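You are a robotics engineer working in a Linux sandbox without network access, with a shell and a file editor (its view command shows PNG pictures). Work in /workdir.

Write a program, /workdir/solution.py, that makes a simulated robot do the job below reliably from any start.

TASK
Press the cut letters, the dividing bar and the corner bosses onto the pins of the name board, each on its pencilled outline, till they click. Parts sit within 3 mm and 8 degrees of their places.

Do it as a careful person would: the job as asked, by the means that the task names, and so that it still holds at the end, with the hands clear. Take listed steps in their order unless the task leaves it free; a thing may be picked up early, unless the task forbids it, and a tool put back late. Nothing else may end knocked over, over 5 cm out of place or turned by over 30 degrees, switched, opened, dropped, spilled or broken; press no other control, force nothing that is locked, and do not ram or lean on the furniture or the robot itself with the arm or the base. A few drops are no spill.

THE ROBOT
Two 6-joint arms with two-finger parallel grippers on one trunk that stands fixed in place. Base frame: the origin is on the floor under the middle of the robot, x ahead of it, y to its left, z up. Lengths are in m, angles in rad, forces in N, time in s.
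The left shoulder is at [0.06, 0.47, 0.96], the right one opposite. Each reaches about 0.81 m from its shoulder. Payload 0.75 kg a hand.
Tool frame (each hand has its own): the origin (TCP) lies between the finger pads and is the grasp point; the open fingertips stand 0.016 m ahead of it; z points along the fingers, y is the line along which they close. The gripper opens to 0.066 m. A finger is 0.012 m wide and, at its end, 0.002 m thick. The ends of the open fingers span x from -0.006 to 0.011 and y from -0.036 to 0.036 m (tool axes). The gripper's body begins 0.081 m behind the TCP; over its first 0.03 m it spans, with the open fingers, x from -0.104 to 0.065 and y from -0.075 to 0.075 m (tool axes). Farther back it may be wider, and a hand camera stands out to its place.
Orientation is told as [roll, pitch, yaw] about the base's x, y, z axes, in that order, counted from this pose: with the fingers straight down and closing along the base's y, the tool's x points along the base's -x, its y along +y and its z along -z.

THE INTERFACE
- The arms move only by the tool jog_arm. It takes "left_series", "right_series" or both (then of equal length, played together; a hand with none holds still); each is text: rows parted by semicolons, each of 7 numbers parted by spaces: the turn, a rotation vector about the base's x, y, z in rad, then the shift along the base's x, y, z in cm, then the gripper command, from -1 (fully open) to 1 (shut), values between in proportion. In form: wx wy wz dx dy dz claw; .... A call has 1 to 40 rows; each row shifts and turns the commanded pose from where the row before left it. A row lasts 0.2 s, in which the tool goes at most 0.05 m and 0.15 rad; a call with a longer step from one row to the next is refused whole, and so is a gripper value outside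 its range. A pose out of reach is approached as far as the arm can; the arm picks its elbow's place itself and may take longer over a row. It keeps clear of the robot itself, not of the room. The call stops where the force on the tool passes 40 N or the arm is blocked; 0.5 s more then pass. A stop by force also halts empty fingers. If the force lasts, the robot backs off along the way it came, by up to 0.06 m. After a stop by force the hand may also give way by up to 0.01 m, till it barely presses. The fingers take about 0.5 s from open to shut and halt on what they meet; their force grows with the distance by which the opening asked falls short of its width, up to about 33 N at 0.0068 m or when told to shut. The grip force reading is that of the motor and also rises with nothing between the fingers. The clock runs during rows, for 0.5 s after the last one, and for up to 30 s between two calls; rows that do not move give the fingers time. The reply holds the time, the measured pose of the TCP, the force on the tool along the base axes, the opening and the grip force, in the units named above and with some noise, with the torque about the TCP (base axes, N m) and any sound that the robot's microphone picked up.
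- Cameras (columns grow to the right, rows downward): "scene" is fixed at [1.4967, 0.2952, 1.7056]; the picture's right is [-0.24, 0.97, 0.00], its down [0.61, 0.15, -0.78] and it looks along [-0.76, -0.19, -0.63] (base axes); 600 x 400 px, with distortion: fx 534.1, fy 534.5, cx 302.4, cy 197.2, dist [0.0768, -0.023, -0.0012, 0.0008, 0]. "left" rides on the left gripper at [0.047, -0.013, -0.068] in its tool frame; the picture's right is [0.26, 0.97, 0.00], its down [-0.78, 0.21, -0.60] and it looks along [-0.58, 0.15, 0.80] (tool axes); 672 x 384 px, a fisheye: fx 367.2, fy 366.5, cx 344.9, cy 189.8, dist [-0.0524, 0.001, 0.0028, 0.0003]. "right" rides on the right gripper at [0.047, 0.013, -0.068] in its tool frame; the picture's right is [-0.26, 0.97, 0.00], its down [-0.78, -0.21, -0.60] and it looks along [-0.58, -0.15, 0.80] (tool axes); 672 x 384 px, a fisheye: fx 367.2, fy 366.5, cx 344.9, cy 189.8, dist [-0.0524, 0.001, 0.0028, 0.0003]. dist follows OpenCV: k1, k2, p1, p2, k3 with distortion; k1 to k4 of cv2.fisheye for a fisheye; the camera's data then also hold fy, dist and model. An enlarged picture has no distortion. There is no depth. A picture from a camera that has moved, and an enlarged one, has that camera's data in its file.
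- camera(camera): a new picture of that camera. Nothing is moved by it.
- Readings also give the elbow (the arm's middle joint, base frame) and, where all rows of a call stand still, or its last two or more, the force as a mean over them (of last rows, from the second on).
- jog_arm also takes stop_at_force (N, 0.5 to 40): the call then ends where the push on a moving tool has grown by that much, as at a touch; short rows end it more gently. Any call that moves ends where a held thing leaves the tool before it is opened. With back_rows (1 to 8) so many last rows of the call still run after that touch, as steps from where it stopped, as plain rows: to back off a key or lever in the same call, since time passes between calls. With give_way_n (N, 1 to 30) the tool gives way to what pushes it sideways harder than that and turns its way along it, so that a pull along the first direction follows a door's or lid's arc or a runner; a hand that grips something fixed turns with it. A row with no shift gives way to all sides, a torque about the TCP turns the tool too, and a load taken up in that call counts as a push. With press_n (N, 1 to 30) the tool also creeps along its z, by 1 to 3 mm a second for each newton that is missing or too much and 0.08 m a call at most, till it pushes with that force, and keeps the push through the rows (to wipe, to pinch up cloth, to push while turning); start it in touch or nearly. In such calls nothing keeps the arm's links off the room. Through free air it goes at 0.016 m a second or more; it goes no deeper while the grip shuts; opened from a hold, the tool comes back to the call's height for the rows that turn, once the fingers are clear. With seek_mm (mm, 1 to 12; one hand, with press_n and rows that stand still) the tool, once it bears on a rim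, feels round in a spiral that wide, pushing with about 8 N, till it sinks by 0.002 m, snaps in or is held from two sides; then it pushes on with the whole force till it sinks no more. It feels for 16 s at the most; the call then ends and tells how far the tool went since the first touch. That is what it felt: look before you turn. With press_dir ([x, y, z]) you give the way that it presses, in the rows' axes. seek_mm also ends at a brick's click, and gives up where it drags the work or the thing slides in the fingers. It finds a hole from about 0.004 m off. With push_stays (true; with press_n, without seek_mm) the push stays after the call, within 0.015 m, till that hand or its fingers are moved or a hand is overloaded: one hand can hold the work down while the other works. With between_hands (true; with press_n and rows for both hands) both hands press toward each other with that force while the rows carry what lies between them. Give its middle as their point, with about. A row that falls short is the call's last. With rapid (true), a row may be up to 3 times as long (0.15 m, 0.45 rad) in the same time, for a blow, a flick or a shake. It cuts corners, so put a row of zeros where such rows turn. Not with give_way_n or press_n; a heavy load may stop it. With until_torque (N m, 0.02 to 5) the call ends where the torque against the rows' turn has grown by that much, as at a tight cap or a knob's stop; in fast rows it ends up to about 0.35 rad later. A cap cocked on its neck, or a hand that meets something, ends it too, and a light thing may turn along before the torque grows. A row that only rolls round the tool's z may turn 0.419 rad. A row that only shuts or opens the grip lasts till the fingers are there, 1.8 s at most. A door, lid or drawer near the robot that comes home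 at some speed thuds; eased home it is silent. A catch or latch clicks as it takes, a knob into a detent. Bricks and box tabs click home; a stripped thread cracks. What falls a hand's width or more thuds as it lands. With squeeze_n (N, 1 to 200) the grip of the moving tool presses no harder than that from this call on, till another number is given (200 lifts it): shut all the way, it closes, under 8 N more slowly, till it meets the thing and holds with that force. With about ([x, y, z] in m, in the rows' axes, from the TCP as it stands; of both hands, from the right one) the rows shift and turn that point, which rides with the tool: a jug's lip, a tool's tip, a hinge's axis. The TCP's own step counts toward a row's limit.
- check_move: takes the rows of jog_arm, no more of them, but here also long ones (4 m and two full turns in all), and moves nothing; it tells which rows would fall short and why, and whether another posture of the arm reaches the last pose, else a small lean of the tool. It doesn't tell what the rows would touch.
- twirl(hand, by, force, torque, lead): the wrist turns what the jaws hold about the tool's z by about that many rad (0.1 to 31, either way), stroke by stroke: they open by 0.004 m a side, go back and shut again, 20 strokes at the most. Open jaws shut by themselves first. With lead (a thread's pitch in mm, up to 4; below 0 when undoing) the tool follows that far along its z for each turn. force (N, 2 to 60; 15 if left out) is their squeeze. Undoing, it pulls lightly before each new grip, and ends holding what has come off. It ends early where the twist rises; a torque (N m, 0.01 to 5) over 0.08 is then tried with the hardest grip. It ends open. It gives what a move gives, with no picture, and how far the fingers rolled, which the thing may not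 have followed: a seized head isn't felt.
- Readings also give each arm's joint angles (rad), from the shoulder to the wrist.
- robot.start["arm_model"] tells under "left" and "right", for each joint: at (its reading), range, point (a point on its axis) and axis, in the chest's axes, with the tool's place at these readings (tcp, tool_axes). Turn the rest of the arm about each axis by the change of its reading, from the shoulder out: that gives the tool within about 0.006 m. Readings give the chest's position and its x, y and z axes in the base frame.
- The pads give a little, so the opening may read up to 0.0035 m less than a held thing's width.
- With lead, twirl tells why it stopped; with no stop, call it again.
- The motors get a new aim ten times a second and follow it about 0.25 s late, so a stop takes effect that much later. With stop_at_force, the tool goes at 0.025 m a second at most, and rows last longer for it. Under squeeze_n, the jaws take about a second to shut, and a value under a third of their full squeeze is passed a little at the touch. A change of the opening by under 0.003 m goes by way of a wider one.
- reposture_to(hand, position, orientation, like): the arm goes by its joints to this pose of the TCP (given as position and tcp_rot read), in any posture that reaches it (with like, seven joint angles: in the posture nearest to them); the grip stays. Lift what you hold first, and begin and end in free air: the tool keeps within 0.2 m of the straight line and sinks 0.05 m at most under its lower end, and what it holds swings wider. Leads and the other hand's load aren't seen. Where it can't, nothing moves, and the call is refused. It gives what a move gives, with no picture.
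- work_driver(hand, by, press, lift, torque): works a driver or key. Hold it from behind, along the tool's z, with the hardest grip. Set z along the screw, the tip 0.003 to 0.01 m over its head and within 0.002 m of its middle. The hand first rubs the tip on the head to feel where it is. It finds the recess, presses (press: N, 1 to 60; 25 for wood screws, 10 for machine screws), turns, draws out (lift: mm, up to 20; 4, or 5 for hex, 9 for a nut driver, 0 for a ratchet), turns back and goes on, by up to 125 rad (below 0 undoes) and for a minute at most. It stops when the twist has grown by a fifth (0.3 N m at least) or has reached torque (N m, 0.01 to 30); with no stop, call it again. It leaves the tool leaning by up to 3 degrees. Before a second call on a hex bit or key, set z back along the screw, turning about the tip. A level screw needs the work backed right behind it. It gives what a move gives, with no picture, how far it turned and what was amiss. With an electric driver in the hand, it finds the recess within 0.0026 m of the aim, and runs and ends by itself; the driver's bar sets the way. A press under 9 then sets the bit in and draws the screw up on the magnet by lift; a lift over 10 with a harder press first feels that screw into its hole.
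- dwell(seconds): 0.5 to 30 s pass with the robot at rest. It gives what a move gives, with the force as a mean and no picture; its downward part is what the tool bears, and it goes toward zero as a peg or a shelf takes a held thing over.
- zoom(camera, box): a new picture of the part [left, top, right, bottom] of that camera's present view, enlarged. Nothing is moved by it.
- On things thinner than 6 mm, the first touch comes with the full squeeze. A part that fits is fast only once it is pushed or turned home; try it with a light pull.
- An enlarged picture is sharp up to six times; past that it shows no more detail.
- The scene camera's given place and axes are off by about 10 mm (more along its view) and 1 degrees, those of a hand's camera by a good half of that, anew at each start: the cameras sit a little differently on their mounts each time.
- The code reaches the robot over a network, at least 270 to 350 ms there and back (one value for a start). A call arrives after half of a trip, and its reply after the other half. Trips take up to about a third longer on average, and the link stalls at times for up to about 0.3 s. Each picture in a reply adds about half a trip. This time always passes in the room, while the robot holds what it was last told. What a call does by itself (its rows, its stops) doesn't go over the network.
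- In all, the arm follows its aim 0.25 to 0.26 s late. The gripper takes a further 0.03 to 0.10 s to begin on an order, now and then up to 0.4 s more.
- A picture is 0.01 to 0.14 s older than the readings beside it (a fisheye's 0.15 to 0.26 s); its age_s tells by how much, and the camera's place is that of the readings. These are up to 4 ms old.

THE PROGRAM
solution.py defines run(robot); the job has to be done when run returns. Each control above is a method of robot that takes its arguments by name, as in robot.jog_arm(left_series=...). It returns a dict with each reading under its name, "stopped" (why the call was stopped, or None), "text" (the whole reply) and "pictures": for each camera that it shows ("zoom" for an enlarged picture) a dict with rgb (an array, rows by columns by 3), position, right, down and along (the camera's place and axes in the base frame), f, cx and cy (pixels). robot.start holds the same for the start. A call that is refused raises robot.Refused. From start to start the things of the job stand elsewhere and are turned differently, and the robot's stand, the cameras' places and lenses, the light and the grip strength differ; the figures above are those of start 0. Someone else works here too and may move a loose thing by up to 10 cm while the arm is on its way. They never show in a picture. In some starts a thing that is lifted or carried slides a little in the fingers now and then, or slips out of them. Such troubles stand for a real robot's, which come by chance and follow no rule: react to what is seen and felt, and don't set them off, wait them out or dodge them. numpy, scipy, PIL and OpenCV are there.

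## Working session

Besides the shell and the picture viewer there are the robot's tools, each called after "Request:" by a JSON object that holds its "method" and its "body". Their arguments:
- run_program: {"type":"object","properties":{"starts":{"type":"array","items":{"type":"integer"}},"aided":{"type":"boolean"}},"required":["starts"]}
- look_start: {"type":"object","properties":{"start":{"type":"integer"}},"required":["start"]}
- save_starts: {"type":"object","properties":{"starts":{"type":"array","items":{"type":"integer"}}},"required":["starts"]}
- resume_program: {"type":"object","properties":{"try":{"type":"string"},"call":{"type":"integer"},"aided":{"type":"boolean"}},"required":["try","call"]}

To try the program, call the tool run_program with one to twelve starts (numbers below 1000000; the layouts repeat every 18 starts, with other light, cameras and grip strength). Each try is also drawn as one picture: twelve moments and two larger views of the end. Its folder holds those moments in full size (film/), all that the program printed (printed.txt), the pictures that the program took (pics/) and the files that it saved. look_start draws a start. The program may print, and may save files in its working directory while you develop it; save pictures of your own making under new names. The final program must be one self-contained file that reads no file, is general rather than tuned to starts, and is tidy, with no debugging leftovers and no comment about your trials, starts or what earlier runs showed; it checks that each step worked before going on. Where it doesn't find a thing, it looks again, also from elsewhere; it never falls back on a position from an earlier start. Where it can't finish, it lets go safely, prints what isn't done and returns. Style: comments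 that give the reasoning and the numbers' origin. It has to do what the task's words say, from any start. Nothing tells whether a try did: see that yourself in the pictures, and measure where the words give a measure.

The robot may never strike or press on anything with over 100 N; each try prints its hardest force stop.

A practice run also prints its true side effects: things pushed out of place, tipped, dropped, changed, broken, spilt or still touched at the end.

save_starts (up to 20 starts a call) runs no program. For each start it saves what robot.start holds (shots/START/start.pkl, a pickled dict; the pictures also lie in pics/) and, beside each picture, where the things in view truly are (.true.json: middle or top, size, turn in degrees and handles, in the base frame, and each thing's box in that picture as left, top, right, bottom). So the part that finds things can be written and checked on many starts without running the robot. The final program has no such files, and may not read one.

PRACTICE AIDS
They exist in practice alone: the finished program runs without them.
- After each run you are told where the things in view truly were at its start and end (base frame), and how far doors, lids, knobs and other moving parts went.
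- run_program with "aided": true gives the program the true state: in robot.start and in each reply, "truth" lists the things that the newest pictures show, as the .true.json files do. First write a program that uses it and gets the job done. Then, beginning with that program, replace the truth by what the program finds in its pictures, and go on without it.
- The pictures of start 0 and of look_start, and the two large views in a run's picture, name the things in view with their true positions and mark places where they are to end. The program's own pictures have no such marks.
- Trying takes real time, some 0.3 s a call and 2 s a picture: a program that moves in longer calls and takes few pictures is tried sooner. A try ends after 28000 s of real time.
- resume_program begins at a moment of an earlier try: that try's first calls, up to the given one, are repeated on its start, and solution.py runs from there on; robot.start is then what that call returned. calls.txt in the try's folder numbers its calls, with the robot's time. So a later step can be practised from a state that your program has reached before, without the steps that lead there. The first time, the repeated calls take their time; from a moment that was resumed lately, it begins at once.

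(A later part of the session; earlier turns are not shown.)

```bash
cd /workdir; cat src/80_hand.py
```

```text
# ---------------------------------------------------------------------------------------------
# What one hand does: look, take, carry, lay down and press on.
# ---------------------------------------------------------------------------------------------

LOOK_HEIGHT = 40 * MM       # over a part; it is then in view between the open fingers
CARRY_HEIGHT = 46 * MM      # over the table: 17 mm above a seated boss, and a short way to fall
ENGAGED = 6.5 * MM          # a part that has sunk to this height has its pins 3 mm deep in its holes
MOST_PRESS = 20             # N; letters click at about 4 N and bosses at 10 N; more slides in the fingers
MOST_PUSH = 32              # N, with the fingertips; the robot stops at 40 N


def misfit(shape, goal, pose):
    """How far a part's worst hole is beside its pin, and how high its holes are over the board."""
    holes = carry(inverse(goal) @ pose, shape.holes) - shape.holes
    return np.linalg.norm(holes[:, :2], axis=1).max(), holes[:, 2]


class Hand:
    """An arm with its camera. `held` is the pose of the part in its fingers, in the tool frame."""

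    def __init__(self, arm, bench):
        self.arm, self.bench, self.survey = arm, bench, bench.survey
        self.part = self.held = self.grip = None

    def tool(self):
        return self.survey.tool(self.arm)

    def joints_for(self, pose):
        return self.survey.joints_for(self.arm, pose)

    # ---- Looking

    def look(self, wide=False):
        """An enlarged picture: 64 degrees across, or 100 to take in the bar."""
        reply = enlarge(self.arm.robot, self.arm.name, (0, -0.05), 1.2 if wide else 0.62)
        picture = Picture(reply['pictures']['zoom'])
        self.arm.listen(reply)
        self.arm.refine(picture.told @ inverse(self.arm.mount))
        self.cover_fingers(picture)
        return picture

    def cover_fingers(self, picture):
        picture.blind[:] = 0
        for side in (-1, 1):
            corners = finger_corners(self.arm.opening - MM, side, 70 * MM)
            picture.cover(carry(inverse(self.survey.mount(self.arm)), corners))

    def see_fingers(self, picture):
        """Where the fingers are in the picture tells how the camera is mounted."""
        def view(state):
            return inverse(self.survey.mount(self.arm, state))

        def model(pose):
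            return finger_edges(self.arm.opening, inverse(pose)[:3, 3])

        guess, prior = self.survey.expect(view, spread(0.1 * DEG, 0.15 * MM))
        picture.blind[:] = 0
        result = fit(picture, model, guess, prior)
        if result.share < 0.7:
            result = max((search(picture, model, guess, prior, 9 * MM, 3 * MM, start=guess @ level(0, 0, z))
                          for z in (-6 * MM, 0, 6 * MM)), key=lambda one: one.found)
        if result.share > 0.5:
            self.survey.learn(view, prior, result)
        self.cover_fingers(picture)
        return result.share > 0.5

    def see_board(self, picture, in_front=()):
        """The board's pose by this picture. A right fit finds over half of the edges, a wrong one a quarter."""
        def view(state):
            return inverse(self.survey.camera(self.arm, state)) @ self.survey.board(state)

        model = board_model(list(self.bench.seated.values()), in_front)
        guess, prior = self.survey.expect(view, spread(0.12 * DEG, 0.4 * MM))
        result = fit(picture, model, guess, prior, (3, 2, 1, 0.5, 0.25))
        if result.share < 0.5:
            prior = prior + spread([0.2 * DEG, 0.2 * DEG, 2 * DEG], [10 * MM, 10 * MM, MM])
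            wider = search(picture, model, guess, prior, 32 * MM, 7 * MM, (-4 * DEG, 0, 4 * DEG))
            if wider.found > 1.2 * result.found and wider.share > 0.42:
                self.survey.loosen_board(10 * MM, 2 * DEG)
                result = wider
            guess, prior = self.survey.expect(view, spread(0.12 * DEG, 0.4 * MM))
            result = fit(picture, model, guess, prior, (1, 0.5, 0.25), result.pose)
        if result.share < 0.42 or result.found < 40:
            raise Trouble(f'the {self.arm.name} camera shows no board where it was')
        self.survey.learn(view, prior, result)
        return self.survey.camera(self.arm) @ result.pose

    def see_lying(self, picture, shape, pose):
        """Where a part lies that should be near this pose. Its depth also calibrates the arm."""
        table = self.survey.table()

        def view(state):
            return inverse(self.survey.camera(self.arm, state)) @ shifted(pose, (self.survey.table(state) - table) * UP)

        guess, prior = self.survey.expect(view, spread(0.12 * DEG, 0.4 * MM))
        prior = prior + lying_spread(shape, pose[2, 3] > table + 6 * MM, 5 * DEG)
        result = search(picture, shape.model, guess, prior, 18 * MM, 6 * MM, (0, -6 * DEG, 6 * DEG))
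        if result.share < 0.45:
            raise Trouble(f'the {self.arm.name} camera shows no {shape.name} where it was')
        if shape is not BOSS:
            self.survey.learn(view, prior, result)
            found = self.survey.camera(self.arm) @ result.pose
            return found if tilt_of(found) > 2.5 * DEG else level(*found[:3, 3], yaw_of(found))
        # A boss's size tells little of its depth, so follow the line of sight down to where it stands.
        camera = self.survey.camera(self.arm)
        ray = carry(camera @ result.pose, 10 * MM * UP) - camera[:3, 3]
        middle = camera[:3, 3] + ray * (pose[2, 3] + 10 * MM - camera[2, 3]) / ray[2]
        return level(*middle[:2], pose[2, 3], yaw_of(pose))

    def see_held(self, picture):
        """Measure anew how the part sits in the fingers; it may have slid in them."""
        shape, mount = self.part.shape, self.survey.mount(self.arm)
        guess = inverse(mount) @ (self.held if shape.kind == RED else between_pads(self.held, self.grip))
        # A boss's size gives its height to a millimetre only; the arm knew it better in taking it.
        prior = part_spread(shape, 1.5 * DEG, [2 * MM, 2 * MM, 0.4 * MM if shape is BOSS else 2 * MM])
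        result = fit(picture, shape.model, guess, prior, (2, 1, 0.5, 0.5, 0.25))
        if result.share < 0.5:
            wider = search(picture, shape.model, guess, part_spread(shape, 8 * DEG, 5 * MM), 8 * MM, 4 * MM)
            result = max(result, wider, key=lambda one: one.found)
        if result.share < 0.35:
            raise Trouble(f'the {self.arm.name} camera shows no {shape.name} in the fingers')
        self.held = mount @ result.pose
        return result

    def see_bar(self, pose, cov):
        """Refine the bar's pose in the board's frame with the scene camera, which sees it from the side.

        The hand's camera shows how the bar lies sideways, but not its ends, and its height only roughly.
        """
        board = inverse(self.survey.scene_camera) @ self.survey.board()
        x, y, depth = (board @ pose)[:3, 3]
        reply = enlarge(self.arm.robot, 'scene', (x / depth, y / depth), 130 * MM / depth)
        picture = Picture(reply['pictures']['zoom'])
        model = board_model(list(self.bench.seated.values()), [Part(BAR, board @ pose)])
        board = fit(picture, model, board, spread(0.2 * DEG, 3 * MM), (3, 2, 1, 0.5))
        # The first fit's errors are about four times what its covariance says.
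        prior = np.linalg.inv(np.linalg.inv(16 * cov) + np.linalg.inv(part_spread(BAR, 1.0, 1.0)))
        guess = board.pose @ pose
        bar = max((fit(picture, BAR.model, guess, prior, (3, 2, 1, 0.5, 0.5), guess @ level(x * MM, 0))
                   for x in (0, -8, 8, -16, 16)), key=lambda one: one.found)
        return inverse(board.pose) @ bar.pose if min(board.share, bar.share) > 0.3 else pose

    def relate(self, picture, shape, result):
        """The poses of the board and of a part fitted in the same picture, so the arm's errors drop out."""
        board = self.see_board(picture, [Part(shape, result.pose)])
        pose = self.survey.camera(self.arm) @ result.pose
        return board, board @ self.see_bar(inverse(board) @ pose, result.cov) if shape is BAR else pose

    def measure(self, home):
        """Measure how the part is held, and tell where it has to go."""
        picture = self.look()
        board, pose = self.relate(picture, self.part.shape, self.see_held(picture))
        self.held = inverse(self.tool()) @ pose
        return board @ home

    # ---- Moving

    def travel(self, joints):
        """Move the empty hand, well above all that lies under its way."""
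        corners = carry_all(self.survey.tool(self.arm, joints=self.arm.route(joints)), HAND_CORNERS)
        tallest = lookup(widened(self.bench.obstacles(), 20 * MM), corners).max()
        self.arm.travel(joints, self.survey.table() + max(tallest, 35 * MM) + 35 * MM)

    def park(self):
        for _ in range(3):
            if np.abs(self.arm.joints - Arm.PARKED).max() > 0.1:
                with contextlib.suppress(Trouble):
                    self.travel(Arm.PARKED)

    def rise(self, height):
        self.arm.glide(self.joints_for(shifted(self.tool(), height * UP)))

    def settle_at(self, pose, tries):
        joints = self.joints_for(pose)
        if joints[2] < LOWEST[2] or abs(joints[5] - self.arm.joints[5]) > 1:
            raise Trouble(f'the {self.arm.name} arm is badly placed for the next move')
        self.arm.settle(joints, tries)
        return pose[:3, 3] - self.tool()[:3, 3]

    def view_board(self, sideways, lean, opening, depth):
        """Look down on the board, at a point this far in from its edges on the arm's side."""
        board, shoulder = self.survey.board(), SHOULDER[self.arm.name]
        spot = np.clip(carry(inverse(board), shoulder)[:2], depth - BOARD_HALF, BOARD_HALF - depth)
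        way = (carry(board, np.r_[spot, 0]) - shoulder) * (1, 1, 0)
        rotation = leaning(np.arctan2(way[1], way[0]) - SENSE[self.arm.name] * sideways, lean)
        for share in np.arange(1, 0.5, -0.02):
            joints = self.joints_for(frame(rotation, (*(shoulder + share * way)[:2], board[2, 3] + 80 * MM)))
            if joints[2] > 0.7:
                break
        self.arm.set_opening(opening)
        self.travel(joints)
        return self.look()

    def calibrate(self):
        """Views with the wrist turned different ways tell the joints' offsets apart."""
        good = 0
        for view in ((0.5, 30 * DEG, 40 * MM, 80 * MM), (-0.7, 38 * DEG, 20 * MM, 50 * MM),
                     (1.5, 20 * DEG, 56 * MM, 50 * MM), (-0.4, 38 * DEG, 30 * MM, 95 * MM),
                     (0.9, 38 * DEG, 50 * MM, 30 * MM), (-1.3, 25 * DEG, 40 * MM, 30 * MM)):
            picture = self.view_board(*view)
            try:
                if self.see_fingers(picture):
                    self.see_board(picture)
                    good += 1
            except Trouble as trouble:
                print(f'Looking from elsewhere: {trouble}.')
            if good == 3:
                return
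        raise Trouble(f'the {self.arm.name} arm could not be calibrated')

    # ---- Taking and carrying

    def approach(self, leg):
        """Go over the part and find it again from close by."""
        shape = leg.part.shape
        self.arm.set_opening(FULL_OPENING)
        self.travel(self.joints_for(shifted(leg.start @ leg.grip, LOOK_HEIGHT * UP)))
        leg.part.pose = leg.start = self.see_lying(self.look(shape is BAR), shape, leg.start)

    def take(self, leg):
        shape, arm = leg.part.shape, self.arm
        arm.set_opening(leg.width + ROOM_TO_TAKE)
        self.settle_at(shifted(leg.start @ leg.grip, 17 * MM * UP), 3)
        for _ in range(4):      # each move scatters by a millimetre or two
            short = self.settle_at(leg.start @ leg.grip, 2)
            if np.linalg.norm(short) < 2 * MM:
                break
        if short[2] < -3 * MM or np.linalg.norm(short[:2]) > 3.5 * MM:
            raise Trouble(f'the fingers did not get down beside the {shape.name}')
        arm.open_to(0)
        if not -3.5 * MM < arm.opening - leg.width < 1.5 * MM:      # the pads give a little
            raise Trouble(f'the fingers did not shut to the width of the {shape.name}')
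        self.part, self.grip = leg.part, leg.grip
        self.held = between_pads(inverse(self.tool()) @ leg.start, leg.grip)
        self.bench.loose.remove(leg.part)

    def check_hold(self):
        if self.arm.opening < 4 * MM:
            raise Trouble(f'the {self.part.shape.name} has left the fingers')

    def carry_to(self, goal, height):
        """Bring the part to this height over the goal, no higher on the way than is needed."""
        start, end = self.tool(), goal @ inverse(self.held)
        lift = self.survey.table() + CARRY_HEIGHT - np.array([(start @ self.held)[2, 3], goal[2, 3]])
        path = swing(self.arm.name, shifted(start, lift[0] * UP), shifted(end, lift[1] * UP))
        points = carry_all(path, np.vstack([carry(self.held, self.part.shape.corners[::5]), BODY_POINTS]))
        below = lookup(widened(self.bench.heights(), 8 * MM), points) + self.survey.table()
        joints = self.joints_for(shifted(path, max((below + 15 * MM - points[..., 2]).max(), 0) * UP))
        if np.abs(np.diff(np.vstack([self.arm.joints, joints]), axis=0)).max() > 0.8:
            raise Trouble(f'the {self.arm.name} arm has no smooth way to carry the {self.part.shape.name}')
        self.arm.glide(joints[0], 10 * MM)
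        self.check_hold()
        self.arm.follow(joints[1:])
        self.check_hold()
        self.settle_at(shifted(end, height * UP), 1)

    def lay_down(self, goal):
        """Set the part down till it bears on what is below, and let go."""
        self.settle_at(shifted(goal, 8 * MM * UP) @ inverse(self.held), 3)
        short = self.settle_at(shifted(goal, -MM * UP) @ inverse(self.held), 2)[2]
        if short < -7 * MM:
            raise Trouble(f'the {self.part.shape.name} met something above its spot')
        self.part.pose = shifted(self.tool() @ self.held, (goal - self.tool() @ self.held)[2, 3] * UP)
        self.bench.loose.append(self.part)
        self.release()

    def put_back(self, spot):
        """After trouble: lay down what is still held where it came from, open the fingers and rise."""
        if self.part and self.arm.opening > 4 * MM:
            try:
                self.carry_to(spot, 24 * MM)
                self.lay_down(spot)
                return
            except Trouble as trouble:
                print(f'Letting go where it is: {trouble}.')
        with contextlib.suppress(Trouble):
            self.release()

    def release(self):
        """Open just enough to clear the part, not its neighbours, and draw back upwards."""
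        self.part = self.held = None
        self.arm.open_to(self.arm.opening + ROOM_TO_LEAVE + MM)
        self.rise(LOOK_HEIGHT)

    # ---- Pressing on

    def slopes(self, pose):
        """How a frame that rides with the tool turns and shifts, in its own axes, with each joint."""
        near = self.survey.tool(self.arm, joints=self.arm.joints + 1e-5 * np.eye(6)) @ inverse(self.tool())
        return np.column_stack([change_between(pose, move @ pose) / 1e-5 for move in near])

    def creep(self, goal, drop):
        """One small step towards the spot over the goal, and downwards by `drop`.

        Steps over 1.2 mm would shake the joints. The shoulder only ever goes down: turned round,
        it would stick for 20 mm of command and let the other joints pull the part aside.
        """
        lever, slopes = self.part.shape.lever, self.slopes(self.tool() @ self.held)
        wanted = np.r_[-change_between(goal, self.tool() @ self.held)[:5], -drop]
        weights = 1 / np.r_[np.full(2, min(DEG, 0.8 * MM / lever)), 0.2 * MM / lever, np.array([0.2, 0.2, 0.3]) * MM]
        for shoulder in (1, 0):
            weighted = slopes * weights[:, None] * [1, shoulder, 1, 1, 1, 1]
            step = np.linalg.solve(weighted.T @ weighted + np.eye(6) / 0.01 ** 2, weighted.T @ (wanted * weights))
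            if step[1] >= 0:
                break
        size = np.linalg.norm((slopes @ step).reshape(2, 3), axis=1) / (0.006, 1.2 * MM)
        self.arm.play([self.arm.aim + step / max(*size, 1)])
        self.check_hold()

    def line_up(self, home):
        """Bring the holes over the pins, 2 mm above their tips."""
        shape = self.part.shape
        goal = self.measure(home)
        self.settle_at(shifted(goal, 22 * MM * UP) @ inverse(self.held), 3)
        self.settle_at(shifted(goal, 16 * MM * UP) @ inverse(self.held), 1)
        for _ in range(3):
            for _ in range(14):
                beside, heights = misfit(shape, goal, self.tool() @ self.held)
                if beside < 0.4 * MM and heights.min() < PIN_HEIGHT + 2.5 * MM:
                    break
                self.creep(goal, np.clip(heights.min() - PIN_HEIGHT - 2 * MM, 0, 0.9 * MM))
            goal = self.measure(home)
            if misfit(shape, goal, self.tool() @ self.held)[0] < 0.8 * MM:
                break
        return goal

    def thread_on(self, home):
        """Lower the part onto its pins; tell whether they are in its holes.

        A hole finds its pin from 0.7 mm off. Where the part rests on the tips instead, it is
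        measured again and then led round in a ring under a light touch.
        """
        shape, goal = self.part.shape, self.line_up(home)
        free = np.mean([self.arm.force[2], 2.5])        # friction reads as 2 to 3 N on the way down
        for x, y in [(0, 0), (0, 0), *ellipse(0.9 * MM, 0.9 * MM, 6)]:
            aim, bearing = goal @ level(x, y), 0
            for _ in range(20):
                beside, heights = misfit(shape, aim, self.tool() @ self.held)
                touching = self.arm.force[2] > free + 3
                bearing += touching
                if heights.min() < 2.5 * MM or bearing > (2 if beside < 0.3 * MM else 7):
                    break
                at_tips = heights.min() > PIN_HEIGHT - MM and beside > 0.45 * MM
                self.creep(aim, 0 if touching else 0.3 * MM if at_tips else 0.9 * MM)
            if (x, y) == (0, 0) or heights.max() < ENGAGED + MM:
                self.survey.loosen_board(0.5 * MM, 0.2 * DEG)
                goal = self.measure(home)
                beside, heights = misfit(shape, goal, self.tool() @ self.held)
                if heights.max() < ENGAGED and beside < 1.5 * MM:
                    return True
                if heights.min() < ENGAGED and beside > 2.5 * MM:       # down beside the pins
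                    return False
        return False

    def press(self, point, most):
        """Push straight down at this point, harder and harder up to `most` N, till it clicks.

        The joints act as springs, so each is given the extra angle that its share of the force needs.
        """
        arm = self.arm
        clicks, aim, per_newton = arm.clicks, arm.aim, -self.slopes(level(*point))[5] / Arm.STIFFNESS
        self.survey.loosen_board(MM, 0.5 * DEG)
        for force in range(2, most + 1, 2):
            arm.play([aim + force * per_newton])
            if arm.clicks > clicks or arm.force[2] > most:
                break
        for share in (0.6, 0.3):
            arm.play([aim + share * force * per_newton])

    def push_on(self, part):
        """Push on top of a part that is on its pins, with the fingertips over each hole in turn."""
        shape, rotation, clicks = part.shape, self.tool()[:3, :3], self.arm.clicks
        spots = carry(part.pose, shape.holes * (0.6 if shape is BAR else 1) + shape.height * UP)
        self.arm.set_opening(5 * MM)
        for spot in 2 * sorted(spots, key=lambda spot: -spot[2]):
            tool = frame(rotation, spot - rotation @ FINGER_TIP[0])
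            if self.arm.clicks == clicks and posture_cost(self.joints_for(tool), False) < NO_GOOD:
                for height in (30 * MM, 14 * MM, 6 * MM):
                    self.settle_at(shifted(tool, height * UP), 2)
                self.arm.glide(self.joints_for(shifted(tool, -MM * UP)), 3 * MM)
                self.press(spot, MOST_PUSH)
                self.rise(30 * MM)

    def inspect(self, part, home):
        """Look at a part that lies near its place, and tell its misfit."""
        shape = part.shape
        self.arm.open_to(FULL_OPENING)
        picture = self.look()
        result = fit(picture, shape.model, inverse(self.survey.camera(self.arm)) @ part.pose,
                     part_spread(shape, 2 * DEG, 3 * MM), (3, 2, 1, 0.5, 0.25))
        if result.share < 0.35:
            raise Trouble(f'the {self.arm.name} camera shows no {shape.name} on its outline')
        board, part.pose = self.relate(picture, shape, result)
        return misfit(shape, board @ home, part.pose)
```

```bash
cd /workdir; cat src/90_job.py src/70_planning.py
```

```text
# ---------------------------------------------------------------------------------------------
# The job.
# ---------------------------------------------------------------------------------------------

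class Job:
    MOST_TROUBLES = 6       # with one shape, before it is given up

    def __init__(self, robot):
        self.robot, self.survey = robot, Survey(camera_pose(robot.start['pictures']['scene']))
        self.bench = Bench(self.survey, [Arm(robot, name) for name in SENSE])
        self.hands = {arm: Hand(arm, self.bench) for arm in self.bench.arms}
        self.slid = np.zeros(3)         # how far the board has been drawn nearer
        self.clicked = set()            # the places at which a click was heard
        self.troubles = dict.fromkeys(SHAPES.values(), 0)

    def use(self, arm):
        """The hand of this arm, with the other one out of the way."""
        for other, hand in self.hands.items():
            if other is not arm:
                hand.park()
        return self.hands[arm]

    def missing(self):
        """The shapes of parts that are neither seated nor known to lie anywhere."""
        shapes = [shape for index, (shape, _) in enumerate(PLACES) if index not in self.bench.seated]
        for part in self.bench.loose:
            shapes.remove(part.shape)
        return shapes

    # ---- Finding the board and the parts

    def scene(self, whole_bench):
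        """A sharp scene picture with the arms out of the way, and the board's pose in that camera."""
        for hand in self.hands.values():
            hand.park()
        for _ in range(3):
            plain = self.robot.camera(camera='scene')['pictures']['scene']
            guesses = board_guesses(straighten(plain, plain['f'], *field_of(plain))[0], self.survey.scene_camera)[:2]
            if whole_bench:
                guesses.insert(0, self.survey.board())
                spots = grid_points(20 * MM, self.survey.table()).reshape(-1, 3)
                reach = np.min([np.linalg.norm(spots - shoulder, axis=1) for shoulder in SHOULDER.values()], 0)
                spots = spots[(reach < 0.81) & (spots[:, 0] > 0.22)]
            elif guesses:
                spots = np.vstack([carry(guess, BOARD_EDGES[::20, :3] * 1.1) for guess in guesses])
            else:
                continue
            picture = sharp_scene(self.robot, plain, spots)
            seen = find_board(picture, self.survey.scene_camera, guesses, list(self.bench.seated.values()))
            if seen is not None:
                return picture, seen
        raise Trouble('the scene camera shows no board')

    def prepare(self):
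        """Find the board, and bring both arms and the scene camera into agreement about it."""
        for arm in self.hands:
            arm.take_up_again()     # the first command isn't quite the pose that is read
            arm.travel(Arm.PARKED, arm.told[2, 3] - 30 * MM)
        for _ in range(3):
            _, before = self.scene(False)
            board = self.survey.scene_camera @ before
            self.survey.state[Survey.BOARD] = *board[:3, 3], yaw_of(board)
            self.survey.loosen_board(15 * MM, 1.5 * DEG, 12 * MM)
            try:
                for arm in self.hands:
                    self.use(arm).calibrate()
                picture, seen = self.scene(True)
                if np.linalg.norm(change_between(before, seen)[3:5]) < 3 * MM:
                    self.survey.scene_camera = self.survey.board() @ inverse(seen)
                    return self.take_stock(picture, seen)
            except Trouble as trouble:
                print(f'Looking for the board again: {trouble}.')
        raise Trouble('the board could not be measured')

    def take_stock(self, picture, seen):
        """Find all parts that aren't seated, and what else stands about."""
        bench, board = self.bench, self.survey.scene_camera @ seen
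        if np.linalg.norm((board - self.survey.board())[:2, 3]) > 5 * MM or abs(
                wrap(yaw_of(board) - yaw_of(self.survey.board()))) > 1.5 * DEG:
            self.survey.move_board(board, 4 * MM, DEG)
        board = self.survey.board()
        bench.loose = []
        bench.loose = find_parts(picture, self.survey.scene_camera, board, self.missing(), bench.seated_parts())
        parts = bench.loose + bench.seated_parts()
        paint(bench.table_top, [hull_of(np.vstack([board_outline(board)] + [part.outlines()[0] for part in parts]))], 1)
        bench.clutter = map_clutter(picture, self.survey.scene_camera, board, parts, bench.table_top)

    def look_around(self):
        """Look for missing parts with the hands' cameras, from high over the bench."""
        for arm, bearing, radius in itertools.product(self.hands, (0.0, 0.6, -0.4), (0.4, 0.58)):
            if not self.missing():
                return
            hand, heading = self.use(arm), SENSE[arm.name] * bearing
            spot = SHOULDER[arm.name][:2] + radius * np.array([np.cos(heading), np.sin(heading)])
            arm.set_opening(FULL_OPENING)
            hand.travel(hand.joints_for(frame(leaning(heading + 0.6, 30 * DEG), (*spot, self.survey.table() + 0.17))))
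            self.bench.loose += find_parts(hand.look(), self.survey.camera(arm), self.survey.board(),
                                           self.missing(), self.bench.loose + self.bench.seated_parts())

    # ---- One part

    @contextlib.contextmanager
    def listening(self, hand, place):
        """A click that comes meanwhile is that of this place."""
        clicks = hand.arm.clicks
        try:
            yield
        finally:
            if hand.arm.clicks > clicks:
                self.clicked.add(place)
                hand.part = None        # it is fast now and must not be lifted again

    def place_under(self, part):
        """The free place that a part lies at or close to, and that place's pose on the board; else None."""
        for place, turn in itertools.product(self.bench.free_places(part.shape), part.shape.turns):
            home = PLACES[place][1] @ level(0, 0, 0, turn)
            if misfit(part.shape, self.survey.board() @ home, part.pose)[0] < 6 * MM:
                return place, home
        return None

    def confirm(self, hand, part, place, home):
        """Tell whether a part that lies at this place is on its pins, and if so see it pressed home."""
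        beside, heights = hand.inspect(part, home)
        if place not in self.clicked:
            if beside > 2 * MM or heights.max() > ENGAGED + MM:
                return False
            with self.listening(hand, place):
                hand.push_on(part)
            beside, heights = hand.inspect(part, home)
        # A click may have gone unheard: after the full push, one that lies flat on the board counts too.
        if beside > 3 * MM or heights.mean() > (3.5 if place in self.clicked else 1) * MM:
            raise Trouble(f'the {part.shape.name} lies {beside / MM:.1f} mm beside its pins and '
                          f'{heights.mean() / MM:.1f} mm high')
        self.bench.loose = [other for other in self.bench.loose if other is not part]
        self.bench.seated[place] = Part(part.shape, home)
        self.troubles[part.shape] = 0
        return True

    def seat(self, hand, part, place, home):
        """Thread the held part onto its pins and press it home."""
        hand.carry_to(self.survey.board() @ home, 24 * MM)
        clicks = hand.arm.clicks
        with self.listening(hand, place):
            for _ in range(2):
                if hand.thread_on(home) or hand.arm.clicks > clicks:
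                    break
                hand.rise(14 * MM)
            else:
                raise Trouble(f'the {part.shape.name} did not go onto its pins')
            if hand.arm.clicks == clicks:
                hand.press(carry(hand.tool(), PINCH), MOST_PRESS)
        if place in self.clicked and part.shape is not BOSS:
            self.draw_nearer(hand)
        hand.release()
        part.pose = self.survey.board() @ home
        if not self.confirm(hand, part, place, home):
            raise Trouble(f'the {part.shape.name} is not on its pins')

    def draw_nearer(self, hand):
        """Where far places are barely in reach, slide the board by the part that has just clicked."""
        start, places = hand.tool(), [place for index, place in enumerate(PLACES) if index not in self.clicked]
        shift = self.bench.best_slide(places, self.slid, start[:3, 3])
        if shift is not None:
            hand.arm.glide(hand.joints_for(shifted(start, shift - MM * UP)), 3 * MM)
            shift = (hand.tool() - start)[:3, 3] * (1, 1, 0)
            self.slid += shift
            self.survey.move_board(shifted(self.survey.board(), shift), 3 * MM, 2 * DEG)

    def carry_out(self, leg):
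        hand = self.use(leg.arm)
        hand.approach(leg)
        under = self.place_under(leg.part)
        if under and self.confirm(hand, leg.part, *under):
            return
        hand.take(leg)
        if leg.place is not None:
            self.seat(hand, leg.part, leg.place, leg.goal)
            return
        goal = self.survey.board() @ leg.goal
        hand.carry_to(goal, 24 * MM)
        if over_board(self.survey.board(), goal[:3, 3]):
            goal = hand.measure(leg.goal)
        else:
            hand.see_held(hand.look())
        hand.lay_down(goal)

    def attempt(self, leg):
        """Carry out one leg and tell whether that worked; if not, leave the hand empty and clear."""
        try:
            self.carry_out(leg)
            return True
        except Trouble as trouble:
            print(f'Trying again: {trouble}.')
            self.troubles[leg.part.shape] += 1
            self.bench.failed.append(leg)
            self.hands[leg.arm].put_back(leg.start)
            return False

    # ---- All parts

    def finish_kind(self, kind):
        """Seat all parts of one kind. After any trouble, things are found anew and planned anew."""
        for _ in range(80):
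            shapes = [shape for shape, count in self.troubles.items()
                      if shape.kind == kind and count < self.MOST_TROUBLES and self.bench.free_places(shape)]
            if not shapes:
                return
            parts = [part for part in self.bench.loose if part.shape in shapes]
            leg = self.bench.next_leg(parts) if parts else None
            if leg is None or leg.cost > NO_GOOD:
                print('Looking again: a part is missing or out of reach.')
                for shape in shapes:
                    self.troubles[shape] += 2
            elif self.attempt(leg):
                continue
            self.take_stock(*self.scene(True))
            if not parts:
                self.look_around()

    def report(self):
        left = [shape.name for index, (shape, _) in enumerate(PLACES) if index not in self.bench.seated]
        print(f'Not pressed on: {", ".join(left)}.' if left else 'All 13 parts are pressed on.')


def run(robot):
    job = Job(robot)
    try:
        job.prepare()
        for kind in (RED, BLUE, BRASS):     # letters, bar, bosses: the order that the task names
            job.finish_kind(kind)
    except (Trouble, robot.Refused) as trouble:
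        print(f'Giving up: {trouble}.')
    for hand in job.hands.values():
        try:
            if hand.part:
                hand.release()
            hand.park()
        except (Trouble, robot.Refused) as trouble:
            print(f'The {hand.arm.name} arm is not parked: {trouble}.')
    job.report()
# ---------------------------------------------------------------------------------------------
# Planning. A part is held the same way from where it lies to where it goes. Where no grip suits
# both ends, or one arm can't reach both, it is laid down on the way and taken up anew.
# ---------------------------------------------------------------------------------------------

# Costs are in points: 1 is a slight drawback, and a plan above NO_GOOD isn't tried.
SHUN_COST, NEAR_COST, RELAY_COST, HIT_COST, NO_GOOD = 1.0, 3.0, 5.0, 40.0, 150.0
ROOM_TO_TAKE, ROOM_TO_LEAVE = 12 * MM, 5 * MM       # how much wider than a part the fingers open


def posture_cost(joints, fine):
    """Near a straight elbow or wrist, the joints' jitter grows to more than a pin hole forgives."""
    _, shoulder, elbow, roll, pitch, twist = np.moveaxis(joints, -1, 0)
    cost = ((np.maximum((1.15 if fine else 0.85) - elbow, 0) / 0.17) ** 2
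            + (np.maximum((0.7 if fine else 0.5) - pitch, 0) / 0.15) ** 2
            + np.maximum(np.abs(twist) - 2.6, 0) * 2 + 0.05 * np.abs(twist))
    within = ((elbow > 0.5) & (elbow < 2.9) & (pitch > 0.3) & (pitch < 2.05) & (np.abs(roll) < 2.2)
              & (np.abs(twist) < 2.87) & (shoulder > -1.6))
    return np.where(within, cost, np.inf)


class Leg:
    """One carry: the part is gripped at start @ grip and let go at board @ goal @ grip.

    `place` is the index in PLACES where the goal is one, and None at a stop on the way.
    """

    def __init__(self, cost, arm, part, index, start, goal, place):
        self.cost, self.arm, self.part = cost, arm, part
        self.start, self.goal, self.place = start, goal, place
        self.grip, self.width = GRIPS[part.shape].poses[index], GRIPS[part.shape].widths[index]


class Bench:
    """What lies where, and how a part can be brought to its place."""

    def __init__(self, survey, arms):
        self.survey, self.arms = survey, arms
        self.loose, self.seated = [], {}        # parts in the room; parts by their index in PLACES
        self.failed = []                        # legs that went wrong; the like of them is shunned
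        self.clutter = np.zeros(MAP_SIZE, np.float32)
        self.table_top = np.zeros(MAP_SIZE, np.float32)     # 1 between things seen lying on it

    def free_places(self, shape):
        return [index for index, place in enumerate(PLACES) if place[0] is shape and index not in self.seated]

    def seated_parts(self):
        return [Part(part.shape, self.survey.board() @ part.pose) for part in self.seated.values()]

    def obstacles(self):
        """The height over the table of what has nothing to do with the job."""
        raster = self.clutter.copy()
        raster[:round((BEAM_FRONT - BENCH_LOW[0]) / MM)] = BEAM_TOP - self.survey.table()
        return raster

    def heights(self, without=None):
        """The height of all things over the table, but for one part."""
        raster, board = self.obstacles(), self.survey.board()
        paint(raster, [board_outline(board)], BOARD_THICKNESS)
        for pin in carry(board, PINS):
            paint(raster, [pin[:2] + ellipse(PIN_RADIUS, PIN_RADIUS, 8)], BOARD_THICKNESS + PIN_HEIGHT)
        for part in self.seated_parts() + self.loose:
            if part is not without:
                top = carry(part.pose, part.shape.corners)[:, 2].max() - self.survey.table()
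                paint(raster, part.outlines()[:1], top)
        return raster

    def supports(self):
        """The height of what a part may be laid on: the table, the board and seated letters."""
        raster = self.table_top - 1
        paint(raster, [board_outline(self.survey.board())], BOARD_THICKNESS)
        for part in self.seated_parts():
            if part.shape.kind == RED:
                paint(raster, part.outlines(), BOARD_THICKNESS + PART_HEIGHT)
        return -widened(-raster, 2 * MM)

    def grip_costs(self, arm, shape, pose, layers, room, fine=False):
        """The cost of each grip on a part at this pose, and the turn of the part that gives it."""
        grips = GRIPS[shape]
        tools = (pose @ frame(about(2, np.array(shape.turns))))[:, None] @ grips.poses
        joints = self.survey.joints_for(arm, tools)
        costs = posture_cost(joints, fine)
        possible = np.isfinite(costs)
        if layers and possible.any():
            widths = np.broadcast_to(grips.widths, costs.shape)[possible]
            fingers = finger_sweep(widths + ROOM_TO_LEAVE, room - ROOM_TO_LEAVE)
            points = np.concatenate([carry_all(tools[possible], fingers),
                                     carry_all(tools[possible], BODY_POINTS) - 8 * MM * UP], 1)
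            for layer, cost in zip(layers, (HIT_COST, NEAR_COST)):
                sunk = (lookup(layer, points) + self.survey.table() - points[..., 2]).max(1)
                costs[possible] += cost * ramp(sunk, -MM, 3 * MM)
        return costs.min(0), costs.argmin(0)

    def relay_spots(self, shape, heights):
        """Poses at which the part would lie level, firmly and clear of other things, and their costs."""
        spots = grid_points(15 * MM, 0.0)
        reach = [np.linalg.norm((spots - shoulder)[..., :2], axis=-1) for shoulder in SHOULDER.values()]
        sparse = (np.indices(spots.shape[:2]) % 3 == 0).all(0)
        spots = spots[(lookup(self.table_top, spots) > 0)
                      & ((np.max(reach, 0) < 0.71) | sparse & (np.min(reach, 0) < 0.6))]
        yaws = np.arange(0, 2 * np.pi / len(shape.turns), min(10 * MM / shape.radius, 20 * DEG))
        poses = frame(about(2, yaws), spots[:, None]).reshape(-1, 4, 4)
        points = carry_all(poses, shape.underside)
        under, nearby = (lookup(widened(heights, room), points).max(1) for room in (4 * MM, 10 * MM))
        borne = np.abs(lookup(self.supports(), points) - under[:, None]) < 0.5 * MM
        # It lies firmly if, whichever way it might tip, it is borne well beyond its middle.
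        outwards = (shape.underside - shape.underside.mean(0))[:, :2] @ ellipse(1, 1, 12).T
        firm = np.all([(borne & (beyond > 0.4 * beyond.max())).any(1) for beyond in outwards.T], 0)
        on_letters = under > BOARD_THICKNESS + MM       # where a letter is hard to make out
        costs = 1.0 * (under > 0) + (nearby > under + MM) + on_letters * (15 if shape.kind == RED else 2)
        for leg in self.failed:
            near = np.linalg.norm((poses - self.survey.board() @ leg.goal)[:, :2, 3], axis=1) < 25 * MM
            costs += SHUN_COST * near * (leg.part.shape is shape)
        return shifted(poses, np.outer(self.survey.table() + under, UP))[firm], costs[firm]

    def plan(self, part, with_relays):
        """The first leg of the cheapest way to a place of this part, and how soon it should go.

        Where both arms reach is mostly on the board, so parts that change hands go while it is empty.
        """
        shape, flaws, heights = part.shape, GRIPS[part.shape].flaws, self.heights(part)
        layers = [widened(heights, MM), widened(heights, 4 * MM)]
        places, board = self.free_places(shape), self.survey.board()
        spots, spot_costs = self.relay_spots(shape, heights) if with_relays else ([], [])

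        def tables(poses, room, fine=False):
            """Costs and turns, each by pose, arm and grip."""
            both = np.array([[self.grip_costs(arm, shape, pose, layers, room, fine) for arm in self.arms]
                             for pose in poses], np.float32)
            return both[:, :, 0], both[:, :, 1]

        taking, taking_turns = tables([part.pose], ROOM_TO_TAKE)
        ending, turns = tables([board @ PLACES[place][1] for place in places], ROOM_TO_LEAVE, True)
        for leg in self.failed:
            if leg.part.shape is shape:
                alike = (GRIPS[shape].poses[:, :3, 1] @ leg.grip[:3, 1] > 0.97) & (
                    np.linalg.norm((GRIPS[shape].poses - leg.grip)[:, :3, 3], axis=1) < 2.5 * MM)
                taking[0, self.arms.index(leg.arm)] += SHUN_COST * alike
        ending = onward = ending + flaws
        if len(spots):
            passing, passing_turns = tables(spots, ROOM_TO_TAKE)
            turns = np.concatenate([turns, passing_turns])
            for _ in range(2):      # each round allows one more stop on the way
                rest = (passing + onward.min(0)).min((1, 2)) + spot_costs + RELAY_COST
                onward = np.concatenate([ending, passing + rest[:, None, None] + flaws / 2])
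        total = taking + onward
        goal, arm, index = best = np.unravel_index(total.argmin(), total.shape)
        start, end = (level(0, 0, 0, shape.turns[int(turn)])
                      for turn in (taking_turns[0, arm, index], turns[best]))
        place = places[goal] if goal < len(places) else None
        end = (inverse(board) @ spots[goal - len(places)] if place is None else PLACES[place][1]) @ end
        one_arm = (taking.min((0, 2)) + ending.min((0, 2))).min()
        changes_hands = one_arm > taking.min() + ending.min() + RELAY_COST
        rank = (not over_board(board, part.pose[:3, 3]), not changes_hands, ending.min() + min(total[best], 3))
        return Leg(total[best], self.arms[arm], part, index, part.pose @ start, end, place), rank

    def next_leg(self, parts):
        legs = []
        for leg, _ in sorted((self.plan(part, False) for part in parts), key=lambda plan: plan[1]):
            legs.append(leg if leg.cost < RELAY_COST else self.plan(leg.part, True)[0])
            if legs[-1].cost < HIT_COST:
                break
        return min(legs, key=lambda leg: leg.cost)

    def reach_cost(self, board, places):
        """How awkward the postures at these places are, with the board like this."""
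        return sum(min(NO_GOOD / 4, *((self.grip_costs(arm, shape, board @ home, None, 0, True)[0]
                                       + GRIPS[shape].flaws).min() for arm in self.arms))
                   for shape, home in places)

    def best_slide(self, places, slid, handle):
        """A shift of the board that brings these places within easy reach, or None.

        With what it has been slid already, it stays within 36 mm of where it lay, and no more
        than 25 mm of that is towards the table's edge. The line of the pull at the handle must
        pass near the board's middle, or it would turn.
        """
        board, others = self.survey.board(), self.clutter.copy()
        for part in self.loose:
            paint(others, [hull_of(carry(part.pose, part.shape.corners))], 1)
        others, rim = widened(others, 8 * MM), trace([BOARD_CORNERS], 5 * MM)[:, :3]
        best, least = None, self.reach_cost(board, places) - 2
        for x, y in ((-25, 0), (-25, 26), (-25, -26), (-15, 32), (-15, -32), (-25, 13), (-25, -13)):
            shift = np.array([x, y, 0]) * MM - slid
            blocked = any(lookup(others, carry(shifted(board, share * shift), rim)).any() for share in (0.5, 1))
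            if least > 0 and not blocked and abs(np.cross(handle - board[:3, 3], unit(shift))[2]) < 60 * MM:
                cost = self.reach_cost(shifted(board, shift), places)
                if cost < least:
                    best, least = shift, cost
        return best
```

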